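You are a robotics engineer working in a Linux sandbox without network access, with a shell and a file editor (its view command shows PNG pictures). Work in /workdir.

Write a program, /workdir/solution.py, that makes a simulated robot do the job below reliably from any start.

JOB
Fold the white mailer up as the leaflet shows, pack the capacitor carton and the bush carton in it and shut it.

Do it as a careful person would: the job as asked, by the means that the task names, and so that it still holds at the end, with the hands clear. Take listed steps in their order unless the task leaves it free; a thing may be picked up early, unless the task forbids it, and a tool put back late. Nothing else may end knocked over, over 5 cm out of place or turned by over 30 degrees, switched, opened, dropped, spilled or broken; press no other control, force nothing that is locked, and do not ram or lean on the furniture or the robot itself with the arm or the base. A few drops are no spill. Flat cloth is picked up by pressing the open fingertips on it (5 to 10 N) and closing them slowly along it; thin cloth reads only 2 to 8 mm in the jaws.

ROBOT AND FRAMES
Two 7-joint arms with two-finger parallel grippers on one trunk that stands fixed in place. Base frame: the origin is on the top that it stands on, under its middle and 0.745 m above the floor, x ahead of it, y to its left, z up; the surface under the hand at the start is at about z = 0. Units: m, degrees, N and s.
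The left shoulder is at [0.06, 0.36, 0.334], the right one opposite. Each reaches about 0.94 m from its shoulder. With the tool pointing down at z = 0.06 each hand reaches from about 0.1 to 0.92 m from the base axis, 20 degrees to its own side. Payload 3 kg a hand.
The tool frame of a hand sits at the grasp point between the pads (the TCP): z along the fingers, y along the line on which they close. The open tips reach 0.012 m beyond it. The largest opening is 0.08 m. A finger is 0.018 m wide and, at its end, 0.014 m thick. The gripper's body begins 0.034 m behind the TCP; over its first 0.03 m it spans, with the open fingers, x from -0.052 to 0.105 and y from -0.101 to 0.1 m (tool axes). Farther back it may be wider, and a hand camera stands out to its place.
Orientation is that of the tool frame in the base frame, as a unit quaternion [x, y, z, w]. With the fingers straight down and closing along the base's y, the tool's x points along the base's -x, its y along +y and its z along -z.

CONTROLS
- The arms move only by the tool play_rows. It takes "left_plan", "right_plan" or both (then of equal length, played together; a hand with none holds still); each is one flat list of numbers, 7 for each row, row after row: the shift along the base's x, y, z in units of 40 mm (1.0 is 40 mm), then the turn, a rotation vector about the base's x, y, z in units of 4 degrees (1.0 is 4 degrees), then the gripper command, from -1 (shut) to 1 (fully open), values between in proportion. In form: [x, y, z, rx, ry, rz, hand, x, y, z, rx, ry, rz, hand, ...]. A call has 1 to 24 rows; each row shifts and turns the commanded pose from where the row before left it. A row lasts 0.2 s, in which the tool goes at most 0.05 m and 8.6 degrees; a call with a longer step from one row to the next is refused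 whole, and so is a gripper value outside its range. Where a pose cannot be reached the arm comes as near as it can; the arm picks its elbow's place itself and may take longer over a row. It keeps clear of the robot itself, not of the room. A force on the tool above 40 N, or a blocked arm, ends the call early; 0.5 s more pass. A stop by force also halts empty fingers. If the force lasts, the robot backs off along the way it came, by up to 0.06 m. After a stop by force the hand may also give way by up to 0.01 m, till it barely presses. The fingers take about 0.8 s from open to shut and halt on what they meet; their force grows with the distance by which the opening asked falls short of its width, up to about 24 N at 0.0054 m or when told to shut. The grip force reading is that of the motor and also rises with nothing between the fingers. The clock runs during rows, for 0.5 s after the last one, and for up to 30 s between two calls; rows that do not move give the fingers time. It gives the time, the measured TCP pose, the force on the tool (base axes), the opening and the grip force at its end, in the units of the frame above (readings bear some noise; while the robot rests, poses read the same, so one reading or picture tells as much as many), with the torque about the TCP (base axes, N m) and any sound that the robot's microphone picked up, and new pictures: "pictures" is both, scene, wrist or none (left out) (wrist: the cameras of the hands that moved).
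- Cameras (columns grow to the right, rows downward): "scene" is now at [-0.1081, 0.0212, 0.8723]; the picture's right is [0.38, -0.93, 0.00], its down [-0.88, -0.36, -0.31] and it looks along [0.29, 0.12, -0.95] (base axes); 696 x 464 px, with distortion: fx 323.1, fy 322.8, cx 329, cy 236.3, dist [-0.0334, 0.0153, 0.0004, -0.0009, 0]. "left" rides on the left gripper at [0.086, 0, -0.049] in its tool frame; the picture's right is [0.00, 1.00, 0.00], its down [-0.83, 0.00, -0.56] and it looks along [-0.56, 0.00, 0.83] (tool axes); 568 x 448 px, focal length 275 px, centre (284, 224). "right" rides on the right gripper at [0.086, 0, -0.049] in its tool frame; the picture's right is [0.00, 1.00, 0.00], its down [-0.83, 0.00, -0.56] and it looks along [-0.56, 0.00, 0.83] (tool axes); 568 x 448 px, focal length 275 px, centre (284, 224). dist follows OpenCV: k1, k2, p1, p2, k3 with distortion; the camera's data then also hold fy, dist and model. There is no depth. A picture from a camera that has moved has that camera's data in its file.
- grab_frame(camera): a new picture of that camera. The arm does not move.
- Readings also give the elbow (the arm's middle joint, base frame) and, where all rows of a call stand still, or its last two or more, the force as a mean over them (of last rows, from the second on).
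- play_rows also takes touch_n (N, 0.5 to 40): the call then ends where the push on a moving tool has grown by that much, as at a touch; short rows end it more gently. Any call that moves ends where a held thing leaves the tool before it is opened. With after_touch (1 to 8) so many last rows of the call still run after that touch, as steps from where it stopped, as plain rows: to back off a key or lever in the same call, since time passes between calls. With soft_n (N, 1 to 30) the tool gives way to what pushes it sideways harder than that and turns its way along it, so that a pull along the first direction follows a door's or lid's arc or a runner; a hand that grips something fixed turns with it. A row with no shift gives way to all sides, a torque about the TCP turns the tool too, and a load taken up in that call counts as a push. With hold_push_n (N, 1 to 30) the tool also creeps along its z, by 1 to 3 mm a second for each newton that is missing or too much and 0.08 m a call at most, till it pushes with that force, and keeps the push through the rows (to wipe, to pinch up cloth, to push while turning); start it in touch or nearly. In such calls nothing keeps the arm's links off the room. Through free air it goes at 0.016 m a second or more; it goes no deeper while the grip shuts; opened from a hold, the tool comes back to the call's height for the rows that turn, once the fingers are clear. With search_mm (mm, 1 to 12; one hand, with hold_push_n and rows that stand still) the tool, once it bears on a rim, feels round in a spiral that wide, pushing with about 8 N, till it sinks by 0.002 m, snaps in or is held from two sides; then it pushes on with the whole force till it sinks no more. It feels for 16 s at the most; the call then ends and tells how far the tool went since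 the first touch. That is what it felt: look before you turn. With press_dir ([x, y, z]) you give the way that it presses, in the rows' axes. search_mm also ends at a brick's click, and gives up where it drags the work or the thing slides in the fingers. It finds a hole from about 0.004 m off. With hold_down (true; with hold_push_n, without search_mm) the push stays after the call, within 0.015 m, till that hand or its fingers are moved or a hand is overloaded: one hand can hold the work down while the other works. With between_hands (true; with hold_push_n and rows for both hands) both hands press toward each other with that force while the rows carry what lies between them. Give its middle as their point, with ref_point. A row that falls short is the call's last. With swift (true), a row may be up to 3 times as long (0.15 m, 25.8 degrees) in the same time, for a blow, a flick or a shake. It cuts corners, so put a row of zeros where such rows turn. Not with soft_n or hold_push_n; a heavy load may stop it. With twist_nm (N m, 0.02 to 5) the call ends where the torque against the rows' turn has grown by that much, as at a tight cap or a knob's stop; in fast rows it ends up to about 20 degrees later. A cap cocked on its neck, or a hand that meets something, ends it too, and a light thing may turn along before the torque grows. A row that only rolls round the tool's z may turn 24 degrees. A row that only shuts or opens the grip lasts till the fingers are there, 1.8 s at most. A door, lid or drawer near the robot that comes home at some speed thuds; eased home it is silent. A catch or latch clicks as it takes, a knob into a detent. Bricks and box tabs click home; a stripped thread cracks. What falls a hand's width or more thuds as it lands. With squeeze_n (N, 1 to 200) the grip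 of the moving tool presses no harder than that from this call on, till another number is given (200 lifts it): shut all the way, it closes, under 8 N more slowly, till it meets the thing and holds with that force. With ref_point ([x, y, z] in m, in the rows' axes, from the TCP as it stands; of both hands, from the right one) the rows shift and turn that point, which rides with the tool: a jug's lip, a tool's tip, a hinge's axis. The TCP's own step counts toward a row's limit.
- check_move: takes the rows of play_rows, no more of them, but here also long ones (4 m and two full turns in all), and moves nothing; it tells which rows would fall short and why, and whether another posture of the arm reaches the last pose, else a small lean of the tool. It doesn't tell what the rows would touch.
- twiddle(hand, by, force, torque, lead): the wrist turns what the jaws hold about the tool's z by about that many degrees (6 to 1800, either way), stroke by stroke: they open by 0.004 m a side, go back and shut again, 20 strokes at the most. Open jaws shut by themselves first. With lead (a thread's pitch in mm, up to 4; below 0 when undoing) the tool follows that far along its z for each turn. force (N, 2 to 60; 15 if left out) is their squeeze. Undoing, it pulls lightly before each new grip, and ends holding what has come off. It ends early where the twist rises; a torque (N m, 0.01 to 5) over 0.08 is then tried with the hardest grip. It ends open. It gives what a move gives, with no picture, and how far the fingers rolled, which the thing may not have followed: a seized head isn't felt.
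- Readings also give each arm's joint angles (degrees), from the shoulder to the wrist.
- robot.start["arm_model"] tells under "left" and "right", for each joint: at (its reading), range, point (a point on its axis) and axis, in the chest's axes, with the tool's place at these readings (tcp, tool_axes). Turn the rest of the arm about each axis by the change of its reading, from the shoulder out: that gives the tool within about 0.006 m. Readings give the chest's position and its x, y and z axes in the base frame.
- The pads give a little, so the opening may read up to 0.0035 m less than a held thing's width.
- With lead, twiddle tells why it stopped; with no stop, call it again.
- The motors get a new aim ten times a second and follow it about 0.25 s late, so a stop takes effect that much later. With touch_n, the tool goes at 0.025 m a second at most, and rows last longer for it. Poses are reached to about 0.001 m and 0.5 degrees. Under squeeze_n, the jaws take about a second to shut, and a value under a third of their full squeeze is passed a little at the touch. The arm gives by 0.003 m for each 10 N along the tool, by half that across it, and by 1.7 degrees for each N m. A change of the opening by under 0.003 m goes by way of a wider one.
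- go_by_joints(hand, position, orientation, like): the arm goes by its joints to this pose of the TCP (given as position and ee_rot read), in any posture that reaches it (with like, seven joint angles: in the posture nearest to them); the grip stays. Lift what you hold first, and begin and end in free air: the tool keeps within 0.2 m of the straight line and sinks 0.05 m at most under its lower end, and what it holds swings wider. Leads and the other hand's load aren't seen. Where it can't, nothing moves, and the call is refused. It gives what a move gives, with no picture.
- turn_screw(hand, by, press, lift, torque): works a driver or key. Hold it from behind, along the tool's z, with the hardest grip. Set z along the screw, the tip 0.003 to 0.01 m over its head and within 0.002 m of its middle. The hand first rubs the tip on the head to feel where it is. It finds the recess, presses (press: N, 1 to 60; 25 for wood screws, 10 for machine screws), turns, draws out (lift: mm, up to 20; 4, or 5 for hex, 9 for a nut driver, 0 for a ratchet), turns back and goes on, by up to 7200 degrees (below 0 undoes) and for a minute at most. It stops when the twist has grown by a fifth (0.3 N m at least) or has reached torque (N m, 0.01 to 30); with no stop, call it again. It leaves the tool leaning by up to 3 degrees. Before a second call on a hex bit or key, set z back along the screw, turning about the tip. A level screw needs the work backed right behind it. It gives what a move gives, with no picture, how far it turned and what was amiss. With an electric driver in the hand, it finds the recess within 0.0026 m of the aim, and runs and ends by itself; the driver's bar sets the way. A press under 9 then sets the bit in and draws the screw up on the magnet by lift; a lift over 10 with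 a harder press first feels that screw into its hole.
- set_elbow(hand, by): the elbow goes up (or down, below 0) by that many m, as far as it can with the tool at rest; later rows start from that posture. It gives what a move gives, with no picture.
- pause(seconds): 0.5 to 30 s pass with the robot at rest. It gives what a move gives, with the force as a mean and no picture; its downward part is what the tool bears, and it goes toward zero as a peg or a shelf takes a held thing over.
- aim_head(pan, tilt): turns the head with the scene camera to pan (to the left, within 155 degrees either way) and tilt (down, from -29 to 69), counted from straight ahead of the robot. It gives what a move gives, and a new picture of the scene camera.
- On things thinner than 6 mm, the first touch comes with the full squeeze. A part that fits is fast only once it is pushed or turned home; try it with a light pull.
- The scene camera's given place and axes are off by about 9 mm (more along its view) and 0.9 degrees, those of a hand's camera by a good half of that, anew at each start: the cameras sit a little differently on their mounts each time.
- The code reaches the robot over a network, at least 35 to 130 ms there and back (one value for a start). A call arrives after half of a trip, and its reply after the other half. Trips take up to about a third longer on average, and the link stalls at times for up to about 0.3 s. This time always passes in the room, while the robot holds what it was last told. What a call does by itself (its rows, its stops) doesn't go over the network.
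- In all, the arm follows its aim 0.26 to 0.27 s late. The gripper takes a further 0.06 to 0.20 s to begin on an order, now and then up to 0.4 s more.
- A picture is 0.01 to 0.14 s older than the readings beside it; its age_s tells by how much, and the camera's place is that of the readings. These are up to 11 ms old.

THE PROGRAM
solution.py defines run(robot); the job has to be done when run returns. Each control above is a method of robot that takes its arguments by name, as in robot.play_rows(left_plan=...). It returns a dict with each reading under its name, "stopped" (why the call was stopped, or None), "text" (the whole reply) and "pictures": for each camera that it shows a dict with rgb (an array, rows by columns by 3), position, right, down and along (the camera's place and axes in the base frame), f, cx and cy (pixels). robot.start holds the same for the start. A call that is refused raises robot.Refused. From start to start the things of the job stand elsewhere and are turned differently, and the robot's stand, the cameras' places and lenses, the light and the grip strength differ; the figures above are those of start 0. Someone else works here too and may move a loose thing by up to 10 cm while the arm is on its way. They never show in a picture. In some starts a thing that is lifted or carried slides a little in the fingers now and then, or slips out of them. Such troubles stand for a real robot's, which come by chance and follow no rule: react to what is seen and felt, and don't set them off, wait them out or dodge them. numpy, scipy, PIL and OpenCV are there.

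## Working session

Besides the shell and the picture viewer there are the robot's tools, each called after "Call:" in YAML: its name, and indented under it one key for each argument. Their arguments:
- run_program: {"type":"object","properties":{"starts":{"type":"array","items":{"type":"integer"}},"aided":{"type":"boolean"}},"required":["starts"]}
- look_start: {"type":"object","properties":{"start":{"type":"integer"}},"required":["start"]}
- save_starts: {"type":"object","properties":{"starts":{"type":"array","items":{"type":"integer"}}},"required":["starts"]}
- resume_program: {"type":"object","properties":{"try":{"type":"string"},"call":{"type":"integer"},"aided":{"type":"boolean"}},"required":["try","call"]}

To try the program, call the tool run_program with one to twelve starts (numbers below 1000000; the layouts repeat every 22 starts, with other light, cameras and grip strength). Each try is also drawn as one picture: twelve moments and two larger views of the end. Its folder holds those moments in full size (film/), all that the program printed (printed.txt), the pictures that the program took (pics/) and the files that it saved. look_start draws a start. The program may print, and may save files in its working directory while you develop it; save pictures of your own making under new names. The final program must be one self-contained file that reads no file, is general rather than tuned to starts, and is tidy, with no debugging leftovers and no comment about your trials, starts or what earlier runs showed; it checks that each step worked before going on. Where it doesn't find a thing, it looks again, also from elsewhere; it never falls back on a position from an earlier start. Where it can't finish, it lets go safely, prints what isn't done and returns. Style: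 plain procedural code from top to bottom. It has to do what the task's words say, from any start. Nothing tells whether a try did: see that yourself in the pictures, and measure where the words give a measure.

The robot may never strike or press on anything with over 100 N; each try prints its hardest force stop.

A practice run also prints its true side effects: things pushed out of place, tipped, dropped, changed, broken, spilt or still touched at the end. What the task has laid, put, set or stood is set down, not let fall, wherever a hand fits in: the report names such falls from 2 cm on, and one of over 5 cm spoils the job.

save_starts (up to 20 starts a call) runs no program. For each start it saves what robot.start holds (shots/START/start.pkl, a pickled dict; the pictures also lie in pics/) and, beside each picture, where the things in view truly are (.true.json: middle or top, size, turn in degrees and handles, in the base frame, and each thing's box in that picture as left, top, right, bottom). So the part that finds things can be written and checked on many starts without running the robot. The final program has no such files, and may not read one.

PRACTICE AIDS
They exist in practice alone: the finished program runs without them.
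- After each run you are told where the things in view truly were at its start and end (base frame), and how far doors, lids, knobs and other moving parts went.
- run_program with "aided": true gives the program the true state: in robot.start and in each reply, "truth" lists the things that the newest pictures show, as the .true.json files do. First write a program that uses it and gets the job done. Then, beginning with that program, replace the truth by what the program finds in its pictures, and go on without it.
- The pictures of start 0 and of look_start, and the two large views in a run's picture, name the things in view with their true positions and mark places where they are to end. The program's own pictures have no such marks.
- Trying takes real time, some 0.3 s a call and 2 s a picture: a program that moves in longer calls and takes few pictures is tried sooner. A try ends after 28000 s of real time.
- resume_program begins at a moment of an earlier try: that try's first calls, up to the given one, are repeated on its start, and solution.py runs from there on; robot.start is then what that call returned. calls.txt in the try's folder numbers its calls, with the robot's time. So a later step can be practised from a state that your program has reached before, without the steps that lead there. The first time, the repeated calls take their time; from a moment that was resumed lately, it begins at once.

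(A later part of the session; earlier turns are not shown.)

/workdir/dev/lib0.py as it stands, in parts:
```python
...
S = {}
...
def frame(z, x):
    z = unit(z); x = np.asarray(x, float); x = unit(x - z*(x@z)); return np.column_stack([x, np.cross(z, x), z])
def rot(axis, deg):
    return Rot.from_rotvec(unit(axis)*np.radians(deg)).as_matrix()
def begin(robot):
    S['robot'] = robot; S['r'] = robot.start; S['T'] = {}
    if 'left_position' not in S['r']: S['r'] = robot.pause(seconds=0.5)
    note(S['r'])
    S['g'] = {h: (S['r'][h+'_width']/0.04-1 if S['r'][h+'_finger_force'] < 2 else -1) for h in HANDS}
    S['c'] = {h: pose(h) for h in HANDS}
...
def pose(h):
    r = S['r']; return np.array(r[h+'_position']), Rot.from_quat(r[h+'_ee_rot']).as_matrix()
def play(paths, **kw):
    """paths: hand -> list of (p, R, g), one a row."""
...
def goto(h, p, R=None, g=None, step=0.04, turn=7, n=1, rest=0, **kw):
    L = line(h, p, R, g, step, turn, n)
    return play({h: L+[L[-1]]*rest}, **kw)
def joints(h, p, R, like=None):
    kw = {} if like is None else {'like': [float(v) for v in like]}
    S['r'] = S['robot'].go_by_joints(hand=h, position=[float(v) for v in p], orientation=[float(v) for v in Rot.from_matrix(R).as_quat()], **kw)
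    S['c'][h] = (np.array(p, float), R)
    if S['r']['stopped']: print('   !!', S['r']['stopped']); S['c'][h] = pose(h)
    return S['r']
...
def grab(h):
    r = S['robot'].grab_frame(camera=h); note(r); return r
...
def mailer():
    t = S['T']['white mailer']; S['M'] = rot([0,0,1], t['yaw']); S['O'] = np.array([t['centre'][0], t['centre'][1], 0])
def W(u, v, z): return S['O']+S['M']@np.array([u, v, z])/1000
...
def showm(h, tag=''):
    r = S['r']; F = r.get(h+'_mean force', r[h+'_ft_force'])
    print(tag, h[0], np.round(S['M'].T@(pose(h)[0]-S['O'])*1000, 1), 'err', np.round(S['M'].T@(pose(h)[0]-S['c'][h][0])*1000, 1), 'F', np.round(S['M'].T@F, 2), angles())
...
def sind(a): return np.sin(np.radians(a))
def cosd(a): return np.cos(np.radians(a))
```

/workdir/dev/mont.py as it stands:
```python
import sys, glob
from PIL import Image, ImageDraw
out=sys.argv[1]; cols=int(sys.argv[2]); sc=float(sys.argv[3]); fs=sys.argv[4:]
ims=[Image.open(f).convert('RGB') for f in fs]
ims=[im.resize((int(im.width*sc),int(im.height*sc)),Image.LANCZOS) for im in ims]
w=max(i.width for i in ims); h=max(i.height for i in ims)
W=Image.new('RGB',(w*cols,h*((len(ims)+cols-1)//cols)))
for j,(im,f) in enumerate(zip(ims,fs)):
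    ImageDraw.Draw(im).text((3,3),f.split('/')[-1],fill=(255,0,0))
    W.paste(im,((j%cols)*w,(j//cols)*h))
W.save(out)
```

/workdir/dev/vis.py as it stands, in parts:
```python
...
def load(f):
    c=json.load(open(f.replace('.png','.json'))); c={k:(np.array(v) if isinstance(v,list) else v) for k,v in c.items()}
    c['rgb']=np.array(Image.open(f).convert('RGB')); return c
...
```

Call:
resume_program:
  try: "010_start0"
  call: 3
  aided: true

```text
start 0: the program ran to its end; ended at 75 s after 30 calls; force stops 1, the hardest at 40 N; side effects: none; picture: runs/011_start0/film.png
truly, at the start (base frame, m): white mailer middle [0.19, -0.055, 0.002], turned 111.0 degrees; capacitor carton middle [0.035, 0.228, 0.009], turned -47.0 degrees; white mailer inside top [0.187, -0.057, 0.003], turned 111.0 degrees; bush carton middle [0.17, 0.215, 0.009], turned -129.0 degrees; mailer leaflet middle [0.495, -0.199, 0.133], turned -80.0 degrees; yellow t-shirt middle [0.311, 0.308, 0.032], its own corners (two of the hem, then the upper outer ends) [[0.29, 0.365, 0.001], [0.337, 0.315, 0.001], [0.301, 0.202, 0.004], [0.275, 0.28, 0.001]], the middle of its top edge [0.278, 0.293, 0.059], 18% lying open; switch base leaflet middle [0.579, 0.662, 0.468], turned -90.0 degrees; green shorts middle [0.601, 0.264, 0.031], its own corners (two of the hem, then the upper outer ends) [[0.638, 0.233, 0.001], [0.675, 0.33, 0.002], [0.484, 0.33, 0.002], [0.559, 0.211, 0.002]], the middle of its top edge [0.5, 0.178, 0.001], 22% lying open; white mailer left front ear middle [0.304, -0.127, 0.002], turned to -0.0 degrees (shut 90.0, open 0.0); white mailer front wall middle [0.267, -0.026, 0.002], turned to 0.0 degrees (shut 90.0, open 0.0); white mailer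 right front ear middle [0.227, 0.075, 0.002], turned to -0.0 degrees (shut 90.0, open 0.0); white mailer left outer wall middle [0.233, -0.165, 0.002], turned to -0.0 degrees (shut 90.0, open 0.0); white mailer left wall top middle [0.245, -0.196, 0.002], turned to 0.0 degrees (shut 90.0, open 0.0); white mailer left inner wall middle [0.256, -0.226, 0.002], turned to 0.0 degrees (shut 90.0, open 0.0)
truly, at the end (base frame, m): white mailer middle [0.187, -0.077, 0.002], turned 110.0 degrees; capacitor carton middle [0.035, 0.228, 0.009], turned -47.0 degrees; bush carton middle [0.17, 0.215, 0.009], turned -129.0 degrees; white mailer back wall middle [0.11, -0.106, 0.002], turned to 0.0 degrees (shut 90.0, open 0.0); white mailer front wall middle [0.263, -0.048, 0.002], turned to 0.2 degrees (shut 90.0, open 0.0); white mailer lid middle [0.034, -0.134, 0.002], turned to 0.0 degrees (shut 90.0, open 0.0); white mailer left back ear middle [0.149, -0.206, 0.002], turned to 0.0 degrees (shut 90.0, open 0.0); white mailer left outer wall middle [0.228, -0.187, 0.002], turned to 0.1 degrees (shut 90.0, open 0.0); white mailer right lid wing middle [0.0, -0.041, 0.002], turned to 0.1 degrees (shut 90.0, open 0.0); white mailer right inner wall middle [0.123, 0.095, 0.002], turned to -0.0 degrees (shut 90.0, open 0.0); white mailer left lid wing middle [0.068, -0.226, 0.002], turned to 0.1 degrees (shut 90.0, open 0.0); white mailer left front ear middle [0.3, -0.15, 0.002], turned to 0.0 degrees (shut 90.0, open 0.0); white mailer left wall top middle [0.239, -0.218, 0.002], turned to -0.0 degrees (shut 90.0, open 0.0); white mailer tuck flap middle [-0.037, -0.16, 0.002], turned to -0.0 degrees (shut 90.0, open 0.0); white mailer left inner wall middle [0.251, -0.249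, 0.002], turned to -0.0 degrees (shut 90.0, open 0.0); mailer leaflet middle [0.495, -0.199, 0.133], turned -80.0 degrees
truly, parts that move: white mailer left front ear turns from 90 (shut) to 0 (open) degrees: -0 at the start, -0 to -0 on the way, 0 at the end; white mailer front wall turns from 90 (shut) to 0 (open) degrees: 0 at the start, 0 to 0.2 on the way, 0.2 at the end; white mailer right front ear turns from 90 (shut) to 0 (open) degrees: -0 at the start, -0 to -0 on the way, 0 at the end; white mailer left outer wall turns from 90 (shut) to 0 (open) degrees: -0 at the start, -0 to 0.1 on the way, 0.1 at the end; white mailer left wall top turns from 90 (shut) to 0 (open) degrees: 0 at the start, 0 to 0 on the way, -0 at the end; white mailer left inner wall turns from 90 (shut) to 0 (open) degrees: 0 at the start, 0 to 0 on the way, -0 at the end; white mailer right inner wall turns from 90 (shut) to 0 (open) degrees: 0 at the start, 0 to 0 on the way, -0 at the end; white mailer right wall top turns from 90 (shut) to 0 (open) degrees: 0 at the start, 0 to 0 on the way, -0 at the end
flat [-0.6 50.  15.3] [ 2.7 -0.5  9. ] 0.0 [0. 0.] 111.0
 drag [-1.1 11.8 15.4] [0.5 2.7 6.8] 0.0 [ -4. -21.] 111.0
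 back [-0.3 50.5 15.2] [ 0.7 -3.6 10.9] 0.0 [-6.  4.] 111.0
tiltY [-1.6 50.  17.1] [ 2.  -2.9  9. ] 0.0 [-5.  5.] 110.0
 drag [-1.2 11.7 16.8] [-0.1  3.6  9.4] 0.0 [-10. -17.] 110.0
 back [-1.7 50.3 17. ] [ 0.5 -3.2  8.8] 0.0 [-11.   7.] 111.0
open [-2.2 50.3 15.3] [ 2.7 -1.9  8.8] 0.0802 [-12.   8.] 111.0
 drag [-2.  10.8 15.1] [ 0.7  4.4 11.6] 0.0797 [-13. -12.] 110.0
   !! ['stopped in row 9 (left hand): the force on the tool passed its limit at 40 N (the readings are from after the stop); the commanded pose is now the measured one']
 back [-2.1 36.8 15.4] [0.7 0.4 2.6] 0.0796 [-15.   7.] 110.0
half tiltX [-1.3 49.3 16.5] [ 1.5 -0.2  7.4] 0.0 [-15.   7.] 110.0
 drag [-1.7 11.2 16.3] [0.4 4.  9.7] 0.0 [-16. -20.] 110.0
 back [-1.1 48.8 16.4] [ 1.2 -3.6  9.3] 0.0 [-16.   7.] 111.0
open tiltY [-0.3 50.2 16.9] [ 3.1  0.3 11.4] 0.0795 [-16.   7.] 111.0
 drag [-0.8 11.9 16.9] [ 0.   4.5 11.2] 0.0795 [-19. -17.] 110.0
 back [-0.4 48.4 16.9] [ 1.8 -4.9 14.9] 0.0795 [-19.  11.] 110.0
```

```bash
cd /workdir
cat dev/lib0.py > solution.py; cat >> solution.py <<'EOF'
def run(robot):
    begin(robot); mailer()
    R = S['M']@frame([0,0,-1],[0,-1,0]); S['c']['left'] = (W(45,-130,100), R)
    goto('right', pose('right')[0], n=8, hold_push_n=25, hold_down=True, press_dir=[0,0,-1])
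    goto('left', W(22,-124,17.0), step=0.01, rest=2)
    goto('left', W(22,-122,12.6), n=5, rest=2); showm('left')
    v0 = -121
    for k in range(10):
        v0 += 1
        goto('left', W(22,v0,12.4), rest=3); showm('left', v0)
        if (S['M'].T@S['r']['left_mean force'])[1] < -10: break
    showm('right')
    path = [(W(22, v0+58.5*(1-cosd(a)), 12.4+56*sind(a)), R, -1) for a in range(7,57,7)]
    play({'left': path+[path[-1]]*4}); showm('left')
    grab('left')
    if S['T']['front wall']['now'] < 20: return
    for v, z in ((-85,57),(-80,57),(-75,57),(-70,57),(-63,57),(-66,57),(-70,57),(-75,57),(-80,57),(-85,57),(-90,57),(-100,57),(-110,57)):
        goto('left', W(22,v,z), step=0.003, rest=8); showm('left')
    for k in range(2):
        S['r'] = robot.pause(seconds=10); showm('left')
EOF
```

```text
(no output)
```

Call:
resume_program:
  try: "007_start0"
  call: 6
  aided: true

```text
start 0: the program ran to its end; ended at 87 s after 25 calls; force stops 1, the hardest at 41 N; side effects: spares mailer is still touched; picture: runs/012_start0/film.png
truly, at the start (base frame, m): white mailer middle [0.19, -0.055, 0.002], turned 111.0 degrees; capacitor carton middle [0.035, 0.228, 0.009], turned -47.0 degrees; white mailer inside top [0.187, -0.057, 0.003], turned 111.0 degrees; bush carton middle [0.17, 0.215, 0.009], turned -129.0 degrees; mailer leaflet middle [0.495, -0.199, 0.133], turned -80.0 degrees; yellow t-shirt middle [0.311, 0.308, 0.032], its own corners (two of the hem, then the upper outer ends) [[0.29, 0.365, 0.001], [0.337, 0.315, 0.001], [0.301, 0.202, 0.004], [0.275, 0.28, 0.001]], the middle of its top edge [0.278, 0.293, 0.059], 18% lying open; switch base leaflet middle [0.579, 0.662, 0.468], turned -90.0 degrees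; green shorts middle [0.601, 0.264, 0.031], its own corners (two of the hem, then the upper outer ends) [[0.638, 0.233, 0.001], [0.675, 0.33, 0.002], [0.484, 0.33, 0.002], [0.559, 0.211, 0.002]], the middle of its top edge [0.5, 0.178, 0.001], 22% lying open; white mailer left front ear middle [0.304, -0.127, 0.002], turned to -0.0 degrees (shut 90.0, open 0.0); white mailer front wall middle [0.267, -0.026, 0.002], turned to 0.0 degrees (shut 90.0, open 0.0); white mailer right front ear middle [0.227, 0.075, 0.002], turned to -0.0 degrees (shut 90.0, open 0.0); white mailer left outer wall middle [0.233, -0.165, 0.002], turned to -0.0 degrees (shut 90.0, open 0.0); white mailer left wall top middle [0.245, -0.196, 0.002], turned to 0.0 degrees (shut 90.0, open 0.0); white mailer left inner wall middle [0.256, -0.226, 0.002], turned to 0.0 degrees (shut 90.0, open 0.0)
truly, at the end (base frame, m): white mailer middle [0.19, -0.056, 0.002], turned 112.0 degrees; capacitor carton middle [0.035, 0.228, 0.009], turned -47.0 degrees; white mailer inside top [0.186, -0.057, 0.003], turned 112.0 degrees; bush carton middle [0.17, 0.215, 0.009], turned -129.0 degrees; white mailer front wall middle [0.26, -0.028, 0.019], turned to 37.8 degrees (shut 90.0, open 0.0); white mailer back wall middle [0.113, -0.086, 0.002], turned to 0.0 degrees (shut 90.0, open 0.0); white mailer left outer wall middle [0.233, -0.165, 0.002], turned to 0.6 degrees (shut 90.0, open 0.0); white mailer left back ear middle [0.155, -0.186, 0.002], turned to 0.0 degrees (shut 90.0, open 0.0); white mailer right front ear middle [0.219, 0.072, 0.019], turned to -0.0 degrees (shut 90.0, open 0.0); white mailer left wall top middle [0.245, -0.196, 0.002], turned to -0.0 degrees (shut 90.0, open 0.0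); white mailer left front ear middle [0.299, -0.128, 0.019], turned to 0.0 degrees (shut 90.0, open 0.0); white mailer lid middle [0.039, -0.116, 0.002], turned to -0.0 degrees (shut 90.0, open 0.0); white mailer right back ear middle [0.075, 0.015, 0.002], turned to 0.0 degrees (shut 90.0, open 0.0); white mailer right outer wall middle [0.146, 0.054, 0.002], turned to 0.0 degrees (shut 90.0, open 0.0); white mailer left lid wing middle [0.075, -0.208, 0.002], turned to 0.0 degrees (shut 90.0, open 0.0); white mailer left inner wall middle [0.257, -0.226, 0.002], turned to -0.0 degrees (shut 90.0, open 0.0)
truly, parts that move: white mailer left front ear turns from 90 (shut) to 0 (open) degrees: -0 at the start, -0 to -0 on the way, 0 at the end; white mailer front wall turns from 90 (shut) to 0 (open) degrees: 0 at the start, 0 to 70.2 on the way, 37.8 at the end; white mailer right front ear turns from 90 (shut) to 0 (open) degrees: -0 at the start, -0 to -0 on the way, -0 at the end; white mailer left outer wall turns from 90 (shut) to 0 (open) degrees: -0 at the start, -0 to 0.7 on the way, 0.6 at the end; white mailer left wall top turns from 90 (shut) to 0 (open) degrees: 0 at the start, 0 to 0 on the way, -0 at the end; white mailer left inner wall turns from 90 (shut) to 0 (open) degrees: 0 at the start, 0 to 0 on the way, -0 at the end; white mailer left back ear turns from 90 (shut) to 0 (open) degrees: 0 at the start, 0 to 0 on the way, 0 at the end; white mailer back wall turns from 90 (shut) to 0 (open) degrees: -0 at the start, -0 to -0 on the way, 0 at the end
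.8   12.5] err [ 0.1 -1.8  0.1] F [ 3.86 -9.03  2.92]  | [0.191, -0.055, 0.002] yaw 111.0 tilt 0
-117 l [  22.2 -119.7   12.5] err [ 0.2 -2.7  0.1] F [ 3.44 -8.84  0.09]  | [0.191, -0.055, 0.002] yaw 111.0 tilt 0
-116 l [  22.6 -118.9   12.7] err [ 0.6 -2.9  0.3] F [  1.55 -12.45  -0.01]  | [0.19, -0.055, 0.002] yaw 111.0 tilt 0
 r [-30.1  26.7  17.3] err [-0.4  0.5 -0.2] F [ 1.68  5.2  23.87]  | [0.19, -0.055, 0.002] yaw 111.0 tilt 0
 l [ 22.1 -92.3  62.7] err [ 0.1 -2.1  3.9] F [ 3.6  -8.6   6.94] FW=56 | [0.19, -0.056, 0.002] yaw 112.0 tilt 0
 l [ 22.3 -89.8  64. ] err [ 0.3 -4.8  7. ] F [  7.84 -14.68  18.38] FW=59 | [0.19, -0.056, 0.002] yaw 112.0 tilt 0
 l [ 22.1 -85.2  66.5] err [ 0.1 -5.2  9.5] F [  9.68 -15.42  25.22] FW=64 | [0.19, -0.056, 0.002] yaw 112.0 tilt 0
 l [ 22.  -79.5  68.9] err [-0.  -4.5 11.9] F [  9.55 -14.59  32.5 ] FW=70 | [0.19, -0.056, 0.002] yaw 111.0 tilt 0
   !! ['stopped in row 3 (left hand): the force on the tool passed its limit at 41 N (the readings are from after the stop); the commanded pose is now the measured one']
 l [ 22.1 -75.   69.2] err [0. 0. 0.] F [0.57 0.1  0.5 ] FW=38 LOW=1 | [0.189, -0.056, 0.002] yaw 112.0 tilt 0
 l [ 20.8 -62.4  57.9] err [-1.2  0.6  0.9] F [ 0.09 -0.09 -0.2 ] FW=38 LOW=1 | [0.189, -0.056, 0.002] yaw 112.0 tilt 0
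 l [ 20.8 -66.   59.1] err [-1.2 -0.   2.1] F [0.15 0.03 0.06] FW=38 LOW=1 | [0.19, -0.056, 0.002] yaw 112.0 tilt 0
 l [ 22.  -70.7  57.9] err [ 0.  -0.7  0.9] F [ 0.21  0.04 -0.01] FW=38 LOW=1 | [0.19, -0.056, 0.002] yaw 112.0 tilt 0
 l [ 21.5 -75.4  58.8] err [-0.5 -0.4  1.8] F [ 0.2  -0.01  0.1 ] FW=38 LOW=1 | [0.19, -0.056, 0.002] yaw 112.0 tilt 0
 l [ 21.6 -81.   59. ] err [-0.4 -1.   2. ] F [-0.03  0.06 -0.12] FW=38 LOW=1 | [0.19, -0.056, 0.002] yaw 112.0 tilt 0
 l [ 22.  -85.8  57.8] err [ 0.  -0.8  0.8] F [-0.   -0.18 -0.03] FW=38 LOW=1 | [0.19, -0.056, 0.002] yaw 112.0 tilt 0
 l [ 21.9 -91.5  57.2] err [-0.1 -1.5  0.2] F [-0.17 -0.07 -0.05] FW=38 LOW=1 | [0.19, -0.056, 0.002] yaw 112.0 tilt 0
 l [  21.4 -100.1   58. ] err [-0.6 -0.1  1. ] F [ 0.06  0.08 -0.12] FW=38 LOW=1 | [0.19, -0.056, 0.002] yaw 112.0 tilt 0
 l [  21.7 -110.1   57.7] err [-0.3 -0.1  0.7] F [ 0.14 -0.06  0.  ] FW=38 LOW=1 | [0.19, -0.056, 0.002] yaw 112.0 tilt 0
 l [  21.7 -110.1   57.7] err [-0.3 -0.1  0.7] F [-0.02  0.06 -0.04] FW=38 LOW=1 | [0.19, -0.056, 0.002] yaw 112.0 tilt 0
 l [  21.7 -110.1   57.7] err [-0.3 -0.1  0.7] F [-0.05 -0.05 -0.03] FW=38 LOW=1 | [0.19, -0.056, 0.002] yaw 112.0 tilt 0
```

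```bash
cd /workdir && tail -4 runs/012_start0/calls.txt; cat dev/lib0.py > solution.py; cat >> solution.py <<'EOF'
def run(robot):
    begin(robot); mailer()
    R = S['M']@rot([1,0,0],25)@frame([0,0,-1],[0,-1,0])
    goto('right', pose('right')[0], n=8, hold_push_n=20, hold_down=True, press_dir=[0,0,-1])
    def at(a, r=48):
        c = np.array([22, -52.5-r*cosd(a)-1.5*sind(a), 1.5+r*sind(a)-1.5*cosd(a)])
        return W(*c)-R@np.array([-0.009,0,0.0123])
    goto('left', W(22,-130,58), R)
    goto('left', W(22,-130,24), R)
    a0 = 25
    goto('left', at(a0))
    for a in (45,55,65,75,90,80,70,60,40,80,90,105,90,55,105,120,105,90,65,135,105,75):
        path = [(at(b), R, -1) for b in np.linspace(a0, a, int(abs(a-a0)/5)+1)[1:]]; a0 = a
        play({'left': path+[path[-1]]*8})
        F = S['M'].T@S['r'].get('left_mean force', [0,0,0]); t = S['T']['front wall']['now']
        c = S['M'].T@(pose('left')[0]+R@np.array([-0.009,0,0.0123])-W(22,-52.5,1.5))
        print(a, t, 'M %.3f' % np.cross(c, F)[0], np.round(F,1))
        if S['r']['stopped']: break
    for k in range(2):
        S['r'] = robot.pause(seconds=30); showm('left')
EOF
```

```text
28 62.6 s play_rows
29 65.5 s play_rows
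30 76.1 s pause
31 86.6 s pause
```

Call:
resume_program:
  try: "012_start0"
  call: 29
  aided: true

```text
start 0: the program ran to its end; ended at 198 s after 28 calls; force stops 1, the hardest at 41 N; side effects: spares mailer is still touched; spares mailer front is still touched; picture: runs/013_start0/film.png
truly, at the start (base frame, m): white mailer middle [0.19, -0.055, 0.002], turned 111.0 degrees; capacitor carton middle [0.035, 0.228, 0.009], turned -47.0 degrees; white mailer inside top [0.187, -0.057, 0.003], turned 111.0 degrees; bush carton middle [0.17, 0.215, 0.009], turned -129.0 degrees; mailer leaflet middle [0.495, -0.199, 0.133], turned -80.0 degrees; yellow t-shirt middle [0.311, 0.308, 0.032], its own corners (two of the hem, then the upper outer ends) [[0.29, 0.365, 0.001], [0.337, 0.315, 0.001], [0.301, 0.202, 0.004], [0.275, 0.28, 0.001]], the middle of its top edge [0.278, 0.293, 0.059], 18% lying open; switch base leaflet middle [0.579, 0.662, 0.468], turned -90.0 degrees; green shorts middle [0.601, 0.264, 0.031], its own corners (two of the hem, then the upper outer ends) [[0.638, 0.233, 0.001], [0.675, 0.33, 0.002], [0.484, 0.33, 0.002], [0.559, 0.211, 0.002]], the middle of its top edge [0.5, 0.178, 0.001], 22% lying open; white mailer left front ear middle [0.304, -0.127, 0.002], turned to -0.0 degrees (shut 90.0, open 0.0); white mailer front wall middle [0.267, -0.026, 0.002], turned to 0.0 degrees (shut 90.0, open 0.0); white mailer right front ear middle [0.227, 0.075, 0.002], turned to -0.0 degrees (shut 90.0, open 0.0); white mailer left outer wall middle [0.233, -0.165, 0.002], turned to -0.0 degrees (shut 90.0, open 0.0); white mailer left wall top middle [0.245, -0.196, 0.002], turned to 0.0 degrees (shut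 90.0, open 0.0); white mailer left inner wall middle [0.256, -0.226, 0.002], turned to 0.0 degrees (shut 90.0, open 0.0)
truly, at the end (base frame, m): white mailer middle [0.19, -0.056, 0.002], turned 112.0 degrees; capacitor carton middle [0.035, 0.228, 0.009], turned -47.0 degrees; white mailer inside top [0.186, -0.057, 0.003], turned 112.0 degrees; bush carton middle [0.17, 0.215, 0.009], turned -129.0 degrees; white mailer front wall middle [0.245, -0.034, 0.03], turned to 75.8 degrees (shut 90.0, open 0.0); white mailer back wall middle [0.114, -0.087, 0.002], turned to 0.0 degrees (shut 90.0, open 0.0); white mailer right front ear middle [0.205, 0.066, 0.029], turned to -0.0 degrees (shut 90.0, open 0.0); white mailer left outer wall middle [0.234, -0.165, 0.002], turned to 0.2 degrees (shut 90.0, open 0.0); white mailer left back ear middle [0.155, -0.186, 0.002], turned to 0.0 degrees (shut 90.0, open 0.0); white mailer left front ear middle [0.285, -0.134, 0.029], turned to -0.1 degrees (shut 90.0, open 0.0); white mailer left wall top middle [0.246, -0.196, 0.002], turned to -0.1 degrees (shut 90.0, open 0.0); white mailer right outer wall middle [0.146, 0.053, 0.002], turned to 0.0 degrees (shut 90.0, open 0.0); white mailer lid middle [0.039, -0.117, 0.002], turned to -0.0 degrees (shut 90.0, open 0.0); white mailer right back ear middle [0.075, 0.014, 0.002], turned to 0.0 degrees (shut 90.0, open 0.0); white mailer left inner wall middle [0.258, -0.226, 0.002], turned to -0.0 degrees (shut 90.0, open 0.0); white mailer right wall top middle [0.134, 0.084, 0.002], turned to -0.0 degrees (shut 90.0, open 0.0)
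truly, parts that move: white mailer left front ear turns from 90 (shut) to 0 (open) degrees: -0 at the start, -0.1 to -0 on the way, -0.1 at the end; white mailer front wall turns from 90 (shut) to 0 (open) degrees: 0 at the start, 0 to 132.6 on the way, 75.8 at the end; white mailer right front ear turns from 90 (shut) to 0 (open) degrees: -0 at the start, -0 to -0 on the way, -0 at the end; white mailer left outer wall turns from 90 (shut) to 0 (open) degrees: -0 at the start, -0 to 0.7 on the way, 0.2 at the end; white mailer left wall top turns from 90 (shut) to 0 (open) degrees: 0 at the start, -0.1 to 0 on the way, -0.1 at the end; white mailer left inner wall turns from 90 (shut) to 0 (open) degrees: 0 at the start, 0 to 0 on the way, -0 at the end; white mailer back wall turns from 90 (shut) to 0 (open) degrees: 0 at the start, 0 to 0.1 on the way, 0 at the end; white mailer left back ear turns from 90 (shut) to 0 (open) degrees: 0 at the start, 0 to 0 on the way, 0 at the end
45 47.7 M 0.033 [ 0.  -1.3  0.3]
55 56.5 M 0.055 [-0.2 -1.  -0.5]
65 63.4 M 0.090 [-0.1 -2.1  0. ]
75 72.9 M 0.159 [-0.4 -3.2 -0.7]
90 89.0 M 0.145 [ 0.6 -2.9 -0.6]
80 79.8 M 0.103 [-0.  -2.  -0.6]
70 69.9 M 0.072 [-0.  -1.3 -0.6]
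60 61.8 M 0.052 [-0.5 -0.9 -0.6]
40 46.6 M 0.000 [-0.1 -0.1  0.1]
80 79.6 M 0.107 [ 0.2 -2.1 -0.5]
90 87.9 M 0.141 [-0.4 -3.   0.5]
105 101.7 M 0.149 [-1.4 -3.1  0.2]
90 87.4 M 0.103 [-0.1 -2.1 -0.5]
55 56.6 M 0.011 [-0.  -0.1 -0.2]
105 104.8 M 0.146 [-0.6 -3.   0.4]
120 119.3 M 0.144 [-1.7 -2.6  1.4]
105 104.1 M 0.099 [ 0.2 -2.1  0.1]
90 90.7 M 0.060 [ 0.3 -1.2 -0. ]
65 65.7 M 0.005 [ 0.2 -0.1 -0.1]
135 132.6 M 0.138 [ 0.1 -3.3  0.5]
105 103.8 M 0.074 [-0.1 -1.5  0.5]
75 75.8 M 0.005 [-0.1 -0.  -0.3]
 l [ 23.3 -78.9  55.6] err [1.3 0.8 0.8] F [-0.04 -0.37 -0.07] FW=76 | [0.19, -0.056, 0.002] yaw 112.0 tilt 0
 l [ 23.3 -78.9  55.6] err [1.3 0.8 0.8] F [-0.04 -0.58 -0.12] FW=76 | [0.19, -0.056, 0.002] yaw 112.0 tilt 0
```

```bash
cd /workdir
tail -4 runs/013_start0/calls.txt; cat dev/lib0.py > solution.py; cat >> solution.py <<'EOF'
def run(robot):
    begin(robot); mailer()
    def J(h): print('   J', h, S['r'][h+'_joint angles'])
    goto('right', pose('right')[0]+[0,0,0.12])
    joints('right', W(-180,0,120), S['M']@frame([0,0,-1],[-1,0,0]), like=[30,0,0,160,0,10,-30]); J('right')
    goto('right', W(-180,0,20), g=0.3, step=0.01, rest=2); J('right')
    goto('right', W(-180,0,7), step=0.001, rest=2); showm('right')
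    R = S['M']@frame([0,0,-1],[0,-1,0])
    def at(a, r=35):
        c = np.array([10, -52.5-r*cosd(a)-1.5*sind(a), 1.5+r*sind(a)-1.5*cosd(a)])
        return W(*c)-R@np.array([-0.009,0,0.0123])
    goto('left', W(10,-100,50), R)
    for top in (160, 172, 184):
        goto('left', at(80), step=0.005)
        path = [(at(b), R, -1) for b in np.linspace(80, top, 14)]
        play({'left': path+[path[-1]]*4}); showm('left', top)
        goto('left', W(10,-40,90), step=0.01, rest=3); showm('left', 'rest')
        goto('left', W(10,-100,90)); goto('left', W(10,-100,50))
    goto('left', W(10,-100,100))
    R = S['M']@frame([0,0,-1],[1,0,0])
    goto('left', W(35,-52.5,100), R, g=0); J('left')
    goto('left', W(35,-52.5,45), R, step=0.01)
    goto('left', W(35,-52.5,45), R, g=-1, squeeze_n=8, rest=6); showm('left'); print(S['r']['left_finger_force'], S['r']['left_width'])
    for du in (3,6,9,14,20):
        goto('left', W(35+du,-52.5,45), step=0.001, rest=3); showm('left')
    goto('right', W(-180,0,100))
    goto('left', W(55,-52.5,45), squeeze_n=200, g=-1, rest=4)
    p = S['c']['left'][0]
    for d in ([0.0,-0.05,0],[0.03,-0.05,0],[0.05,0.05,0],[0.03,0.1,0],[0.0,0.1,0]):
        goto('left', p+d, step=0.005, rest=3); showm('left')
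    grab('scene')
EOF
```

```text
54 133.9 s play_rows
55 137.2 s play_rows
56 167.8 s pause
57 198.3 s pause
```

Call:
resume_program:
  try: "013_start0"
  call: 55
  aided: true

```text
start 0: the program ran to its end; ended at 224 s after 37 calls; force stops 3, the hardest at 43 N; side effects: spares mailer front is still touched; spares mailer lid is still touched; picture: runs/014_start0/film.png
truly, at the start (base frame, m): white mailer middle [0.19, -0.055, 0.002], turned 111.0 degrees; capacitor carton middle [0.035, 0.228, 0.009], turned -47.0 degrees; white mailer inside top [0.187, -0.057, 0.003], turned 111.0 degrees; bush carton middle [0.17, 0.215, 0.009], turned -129.0 degrees; mailer leaflet middle [0.495, -0.199, 0.133], turned -80.0 degrees; yellow t-shirt middle [0.311, 0.308, 0.032], its own corners (two of the hem, then the upper outer ends) [[0.29, 0.365, 0.001], [0.337, 0.315, 0.001], [0.301, 0.202, 0.004], [0.275, 0.28, 0.001]], the middle of its top edge [0.278, 0.293, 0.059], 18% lying open; switch base leaflet middle [0.579, 0.662, 0.468], turned -90.0 degrees; green shorts middle [0.601, 0.264, 0.031], its own corners (two of the hem, then the upper outer ends) [[0.638, 0.233, 0.001], [0.675, 0.33, 0.002], [0.484, 0.33, 0.002], [0.559, 0.211, 0.002]], the middle of its top edge [0.5, 0.178, 0.001], 22% lying open; white mailer left front ear middle [0.304, -0.127, 0.002], turned to -0.0 degrees (shut 90.0, open 0.0); white mailer front wall middle [0.267, -0.026, 0.002], turned to 0.0 degrees (shut 90.0, open 0.0); white mailer right front ear middle [0.227, 0.075, 0.002], turned to -0.0 degrees (shut 90.0, open 0.0); white mailer left outer wall middle [0.233, -0.165, 0.002], turned to -0.0 degrees (shut 90.0, open 0.0);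 white mailer left wall top middle [0.245, -0.196, 0.002], turned to 0.0 degrees (shut 90.0, open 0.0); white mailer left inner wall middle [0.256, -0.226, 0.002], turned to 0.0 degrees (shut 90.0, open 0.0)
truly, at the end (base frame, m): white mailer middle [0.133, 0.051, 0.006], turned 112.0 degrees; capacitor carton middle [0.004, 0.262, 0.009], turned -55.0 degrees; white mailer inside top [0.13, 0.049, 0.007], turned 112.0 degrees; bush carton middle [0.176, 0.231, 0.009], turned -157.0 degrees; white mailer front wall middle [0.204, 0.079, 0.018], turned to 38.8 degrees (shut 90.0, open 0.0); white mailer right front ear middle [0.163, 0.179, 0.017], turned to -0.9 degrees (shut 90.0, open 0.0); white mailer left front ear middle [0.244, -0.021, 0.017], turned to -0.9 degrees (shut 90.0, open 0.0); white mailer right outer wall middle [0.089, 0.16, 0.006], turned to 0.8 degrees (shut 90.0, open 0.0); white mailer left inner wall middle [0.201, -0.119, 0.006], turned to -0.0 degrees (shut 90.0, open 0.0); white mailer right wall top middle [0.077, 0.191, 0.006], turned to 0.0 degrees (shut 90.0, open 0.0); white mailer left wall top middle [0.189, -0.089, 0.006], turned to -0.0 degrees (shut 90.0, open 0.0); white mailer left outer wall middle [0.177, -0.059, 0.006], turned to 0.0 degrees (shut 90.0, open 0.0); white mailer right inner wall middle [0.065, 0.221, 0.007], turned to -0.0 degrees (shut 90.0, open 0.0); white mailer back wall middle [0.057, 0.02, 0.012], turned to -0.6 degrees (shut 90.0, open 0.0); white mailer right back ear middle [0.019, 0.121, 0.012], turned to 0.1 degrees (shut 90.0, open 0.0); yellow t-shirt middle [0.311, 0.308, 0.032], its own corners (two of the hem, then the upper outer ends) [[0.29, 0.365, 0.001], [0.337, 0.315, 0.001], [0.301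, 0.202, 0.004], [0.275, 0.28, 0.001]], the middle of its top edge [0.278, 0.293, 0.059], 18% lying open
truly, parts that move: white mailer left front ear turns from 90 (shut) to 0 (open) degrees: -0 at the start, -13 to -0 on the way, -0.9 at the end; white mailer front wall turns from 90 (shut) to 0 (open) degrees: 0 at the start, 0 to 143.7 on the way, 38.8 at the end; white mailer right front ear turns from 90 (shut) to 0 (open) degrees: -0 at the start, -13 to -0 on the way, -0.9 at the end; white mailer left outer wall turns from 90 (shut) to 0 (open) degrees: -0 at the start, -0.3 to 0.6 on the way, 0 at the end; white mailer left wall top turns from 90 (shut) to 0 (open) degrees: 0 at the start, -0.8 to 0.1 on the way, -0 at the end; white mailer left inner wall turns from 90 (shut) to 0 (open) degrees: 0 at the start, 0 to 1 on the way, -0 at the end; white mailer back wall turns from 90 (shut) to 0 (open) degrees: 0 at the start, -0.6 to 0.1 on the way, -0.6 at the end; white mailer left back ear turns from 90 (shut) to 0 (open) degrees: 0 at the start, 0 to 0.1 on the way, 0.1 at the end
 in row 16 (left hand): the force on the tool passed its limit at 43 N (the readings are from after the stop); the commanded pose is now the measured one']
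172 l [  8.8 -31.6  37.3] err [0. 0. 0.] F [ 13.02 -13.13  37.27] FW=136 LFE=-2 RFE=-2 | [0.183, -0.059, 0.002] yaw 113.0 tilt 0
rest l [  9.4 -39.9  87.7] err [-0.6  0.1 -2.3] F [ 0.18 -0.24  0.23] FW=81 LFE=-2 RFE=-2 | [0.171, -0.063, 0.002] yaw 115.0 tilt 0
184 l [  8.3 -27.6  23.9] err [-1.7 -1.1 11. ] F [ 6.18 -4.1  33.23] FW=141 LFE=-8 RFE=-8 | [0.169, -0.065, 0.002] yaw 116.0 tilt 0
rest l [  9.6 -39.3  86.2] err [-0.4  0.7 -3.8] F [ 0.13 -0.16  0.06] FW=81 LFE=-1 RFE=-1 | [0.16, -0.068, 0.002] yaw 118.0 tilt 0
   J left [68.2, 5.0, -2.4, 156.3, 0.8, 18.4, -2.8]
   !! ['stopped in row 6 (left hand): the force on the tool passed its limit at 42 N (the readings are from after the stop); the commanded pose is now the measured one']
   !! ['stopped in row 2 (left hand): the force on the tool passed its limit at 43 N (the readings are from after the stop); the commanded pose is now the measured one']
 l [ 33.4 -53.5  65.3] err [0. 0. 0.] F [-0.99 -1.11  1.7 ] FW=83 LFE=-1 RFE=-1 | [0.159, -0.063, 0.002] yaw 112.0 tilt 0
0.0 0.0399
 l [ 37.7 -55.   48.6] err [-0.3 -2.5  3.6] F [-1.23 -5.55 11.28] FW=44 LFE=-1 RFE=-1 | [0.147, -0.064, 0.002] yaw 112.0 tilt 0
 l [ 38.9 -54.2  46.9] err [-2.1 -1.7  1.9] F [-2.83 -2.84  7.55] FW=42 LFE=-1 RFE=-1 | [0.144, -0.063, 0.002] yaw 112.0 tilt 0
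 l [ 42.4 -54.   45.9] err [-1.6 -1.5  0.9] F [-3.52 -0.25  4.69] FW=40 LFE=-1 RFE=-1 | [0.141, -0.06, 0.002] yaw 112.0 tilt 0
 l [ 47.6 -53.   45.7] err [-1.4 -0.5  0.7] F [-2.91 -1.19  5.15] FW=40 LFE=-1 RFE=-1 | [0.138, -0.056, 0.002] yaw 112.0 tilt 0
 l [ 53.7 -52.6  45.3] err [-1.3 -0.1  0.3] F [-2.66  0.02  3.5 ] FW=39 LFE=-1 RFE=-1 | [0.135, -0.05, 0.002] yaw 112.0 tilt 0
 l [  8.6 -33.4  45.9] err [-0.   0.4  0.9] F [0.45 0.12 2.9 ] FW=39 LFE=-1 RFE=-1 | [0.134, -0.099, 0.002] yaw 112.0 tilt 0
 l [ -2.3 -60.5  44.3] err [ 0.3  1.1 -0.7] F [0.63 0.99 3.46] FW=39 LFE=-1 RFE=-1 | [0.162, -0.1, 0.004] yaw 112.0 tilt 3
 l [  83.  -117.8   45.3] err [ 0.4 -0.2  0.3] F [-0.34  0.13  2.44] FW=39 LFE=-1 RFE=-1 ROW=1 | [0.183, 0.0, 0.004] yaw 112.0 tilt 3
 l [ 136.4 -120.6   45.1] err [-0.1 -2.8  0.1] F [-0.91 -0.28  1.96] FW=39 LFE=-1 RFE=-1 ROW=1 | [0.165, 0.051, 0.005] yaw 112.0 tilt 4
 l [147.9 -91.7  44.9] err [ 0.2 -1.7 -0.1] F [ 0.36 -0.47  1.91] BW=-1 FW=39 LFE=-1 RFE=-1 ROW=1 | [0.133, 0.051, 0.006] yaw 112.0 tilt 4
```

```bash
cd /workdir && head -8 runs/014_start0/printed.txt | cut -c1-250; python3 dev/mont.py pics/a.png 2 1 runs/014_start0/film/05* runs/014_start0/film/11*
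```

```text
   !! ['right hand out of reach, approached as far as the arm can: row 3 (row 3: joint 4 at its end (1 is at the shoulder); short by 0.013 m and 0.0 degrees)']
   J right [114.1, 24.9, -93.6, 159.8, -128.7, -32.6, 42.0]
   J right [25.3, 17.6, -9.5, 161.6, -113.0, -3.2, 17.2]
 r [-179.3    0.2   14.9] err [0.7 0.2 7.9] F [-1.89 -1.25 32.83] FW=74 LIW=1 | [0.188, -0.056, 0.002] yaw 112.0 tilt 0
160 l [  9.2 -32.7  34.3] err [-0.8 -3.6  7.1] F [  4.11 -11.7   21.42] FW=144 LFE=-13 LIW=1 LWT=-1 RFE=-13 | [0.187, -0.057, 0.002] yaw 112.0 tilt 0
rest l [  9.3 -39.8  90.9] err [-0.7  0.2  0.9] F [ 0.25 -0.   -0.24] FW=80 LFE=-1 LIW=1 LWT=-1 RFE=-1 | [0.186, -0.057, 0.002] yaw 113.0 tilt 0
   !! ['stopped in row 16 (left hand): the force on the tool passed its limit at 43 N (the readings are from after the stop); the commanded pose is now the measured one']
172 l [  8.8 -31.6  37.3] err [0. 0. 0.] F [ 13.02 -13.13  37.27] FW=136 LFE=-2 RFE=-2 | [0.183, -0.059, 0.002] yaw 113.0 tilt 0
```

View /workdir/pics/a.png

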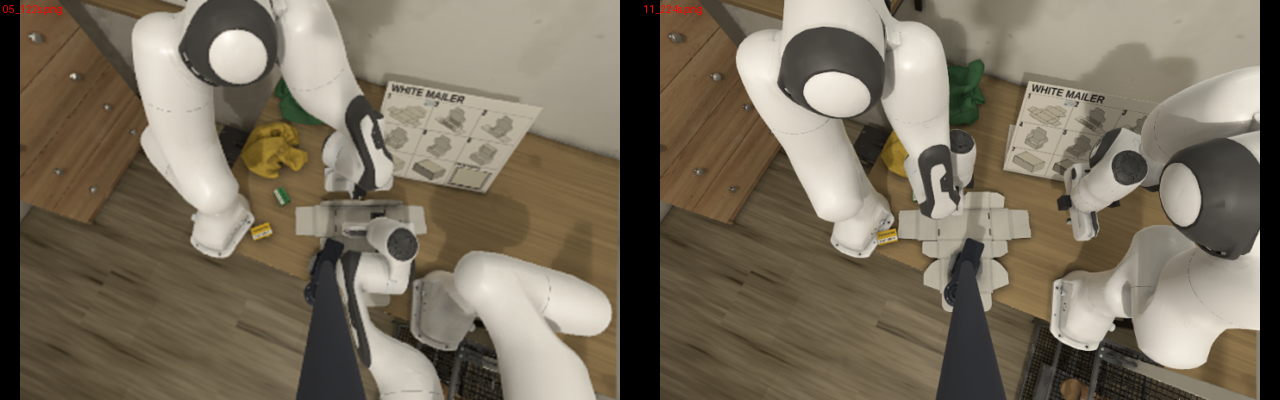

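```bash
cd /workdir
cat > dev/kin.py <<'EOF'
import numpy as np, pickle
from scipy.spatial.transform import Rotation as Rot
AM = pickle.load(open('/workdir/shots/0/start.pkl','rb'))['arm_model']
CH = np.array([0,0,0.334])
def rodr(a,t):
    K=np.array([[0,-a[2],a[1]],[a[2],0,-a[0]],[-a[1],a[0],0]]); return np.eye(3)+np.sin(t)*K+(1-np.cos(t))*K@K
MOD={h:dict(at=np.radians(m['at']),rng=np.radians(m['range']),pt=np.array(m['point'])+CH,ax=np.array(m['axis'])/np.linalg.norm(m['axis'],axis=1)[:,None],tcp=np.array(m['tcp'])+CH,R=np.array(m['tool_axes']).T) for h,m in AM.items()}
def fk(h,q):
    m=MOD[h]; R=np.eye(3); t=np.zeros(3); P=[];A=[]
    for i in range(7):
        p=R@m['pt'][i]+t; a=R@m['ax'][i]; P.append(p); A.append(a)
        Q=rodr(a,q[i]-m['at'][i]); R=Q@R; t=Q@(t-p)+p
    return R@m['tcp']+t,R@m['R'],np.array(P),np.array(A)
def ik(h,p,R,q0,w=None,it=60,pull=0.0,pref=None):
    m=MOD[h]; q=np.radians(np.array(q0,float)); w=np.ones(7) if w is None else np.array(w,float)
    for k in range(it):
        p1,R1,P,A=fk(h,q); e=np.r_[p-p1,0.3*Rot.from_matrix(R@R1.T).as_rotvec()]
        if np.linalg.norm(e)<2e-5 and (pull==0 or k>it*0.6): break
        J=np.vstack([np.cross(A,p1-P).T,0.3*A.T])*w
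        Ji=J.T@np.linalg.inv(J@J.T+1e-5*np.eye(6)); d=Ji@e
        if pull and k<it*0.6: d+=(np.eye(7)-Ji@J)@(pull*(np.radians(pref)-q))
        d*=w; d*=min(1,0.3/np.abs(d).max())
        q=np.clip(q+d,m['rng'][:,0],m['rng'][:,1])
    return np.degrees(q),np.linalg.norm(e),P
def unit(v):
    v = np.asarray(v, float); return v/np.linalg.norm(v)
def frame(z, x):
    z = unit(z); x = np.asarray(x, float); x = unit(x - z*(x@z)); return np.column_stack([x, np.cross(z, x), z])
def rot(axis, deg): return rodr(unit(axis),np.radians(deg))
EOF
python3 - <<'EOF'
import sys; sys.path.insert(0,'/workdir/dev')
from kin import *
np.set_printoptions(precision=0,suppress=True,linewidth=200)
print(fk('right',np.radians([25.3, 17.6, -9.5, 161.6, -113.0, -3.2, 17.2]))[0]*1000)
for z in (0.0123,0.06,0.15):
  for r in (0.22,0.25,0.3,0.37,0.45,0.55):
    out=[]
    for t in (-30,-20,0,20,40):
        R=rot([0,1,0],t)@frame([0,0,-1],[-1,0,0])
        q,e,P=ik('right',np.array([0.06+r,-0.36,z]),R,[0,10,0,150,0,20,0],w=[0,1,0,1,0,1,0])
        out.append(f'{t}:{q[[1,3,5]]}' if e<1e-3 else f'{t}: ---')
    print(z,r,*out)
EOF
```

```text
[ 257. -223.   22.]
0.0123 0.22 -30: --- -20: --- 0: --- 20:[ 12. 171.  17.] 40:[ 19. 158.  43.]
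0.0123 0.25 -30: --- -20: --- 0: --- 20:[ 14. 166.  20.] 40:[ 21. 153.  47.]
0.0123 0.3 -30: --- -20: --- 0:[ 18. 169.  -7.] 20:[ 17. 158.  25.] 40:[ 25. 144.  52.]
0.0123 0.37 -30: --- -20: --- 0:[ 21. 158.   2.] 20:[ 22. 145.  32.] 40:[ 31. 130.  59.]
0.0123 0.45 -30: --- -20:[ 31. 152. -23.] 0:[ 26. 144.  10.] 20:[ 30. 130.  40.] 40:[ 39. 113.  68.]
0.0123 0.55 -30:[ 39. 137. -26.] -20:[ 36. 135. -11.] 0:[ 34. 124.  21.] 20:[ 40. 108.  51.] 40:[52. 86. 81.]
0.06 0.22 -30: --- -20: --- 0: --- 20:[ -2. 174.  28.] 40:[  8. 160.  52.]
0.06 0.25 -30: --- -20: --- 0: --- 20:[  1. 169.  30.] 40:[ 11. 155.  54.]
0.06 0.3 -30: --- -20: --- 0:[  4. 172.   4.] 20:[  7. 160.  34.] 40:[ 16. 146.  58.]
0.06 0.37 -30: --- -20:[ 16. 169. -25.] 0:[ 10. 160.  10.] 20:[ 14. 147.  39.] 40:[ 24. 132.  64.]
0.06 0.45 -30: --- -20:[ 20. 156. -16.] 0:[ 17. 146.  17.] 20:[ 22. 132.  46.] 40:[ 33. 115.  72.]
0.06 0.55 -30:[ 31. 141. -22.] -20:[ 28. 138.  -5.] 0:[ 28. 126.  26.] 20:[ 34. 110.  56.] 40:[47. 88. 85.]
0.15 0.22 -30: --- -20: --- 0: --- 20:[-27. 174.  53.] 40:[-10. 161.  69.]
0.15 0.25 -30: --- -20: --- 0: --- 20:[-20. 169.  51.] 40:[ -5. 155.  70.]
0.15 0.3 -30: --- -20: --- 0:[-22. 174.  28.] 20:[-11. 160.  51.] 40:[  2. 146.  72.]
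0.15 0.37 -30: --- -20:[-10. 173.  -4.] 0:[ -9. 162.  28.] 20:[ -1. 147.  53.] 40:[ 11. 133.  76.]
0.15 0.45 -30:[  5. 163. -18.] -20:[  1. 159.  -0.] 0:[  3. 147.  30.] 20:[ 11. 132.  57.] 40:[ 22. 115.  82.]
0.15 0.55 -30:[ 15. 145. -10.] -20:[ 13. 141.   6.] 0:[ 16. 127.  37.] 20:[ 25. 110.  65.] 40:[38. 89. 93.]
```

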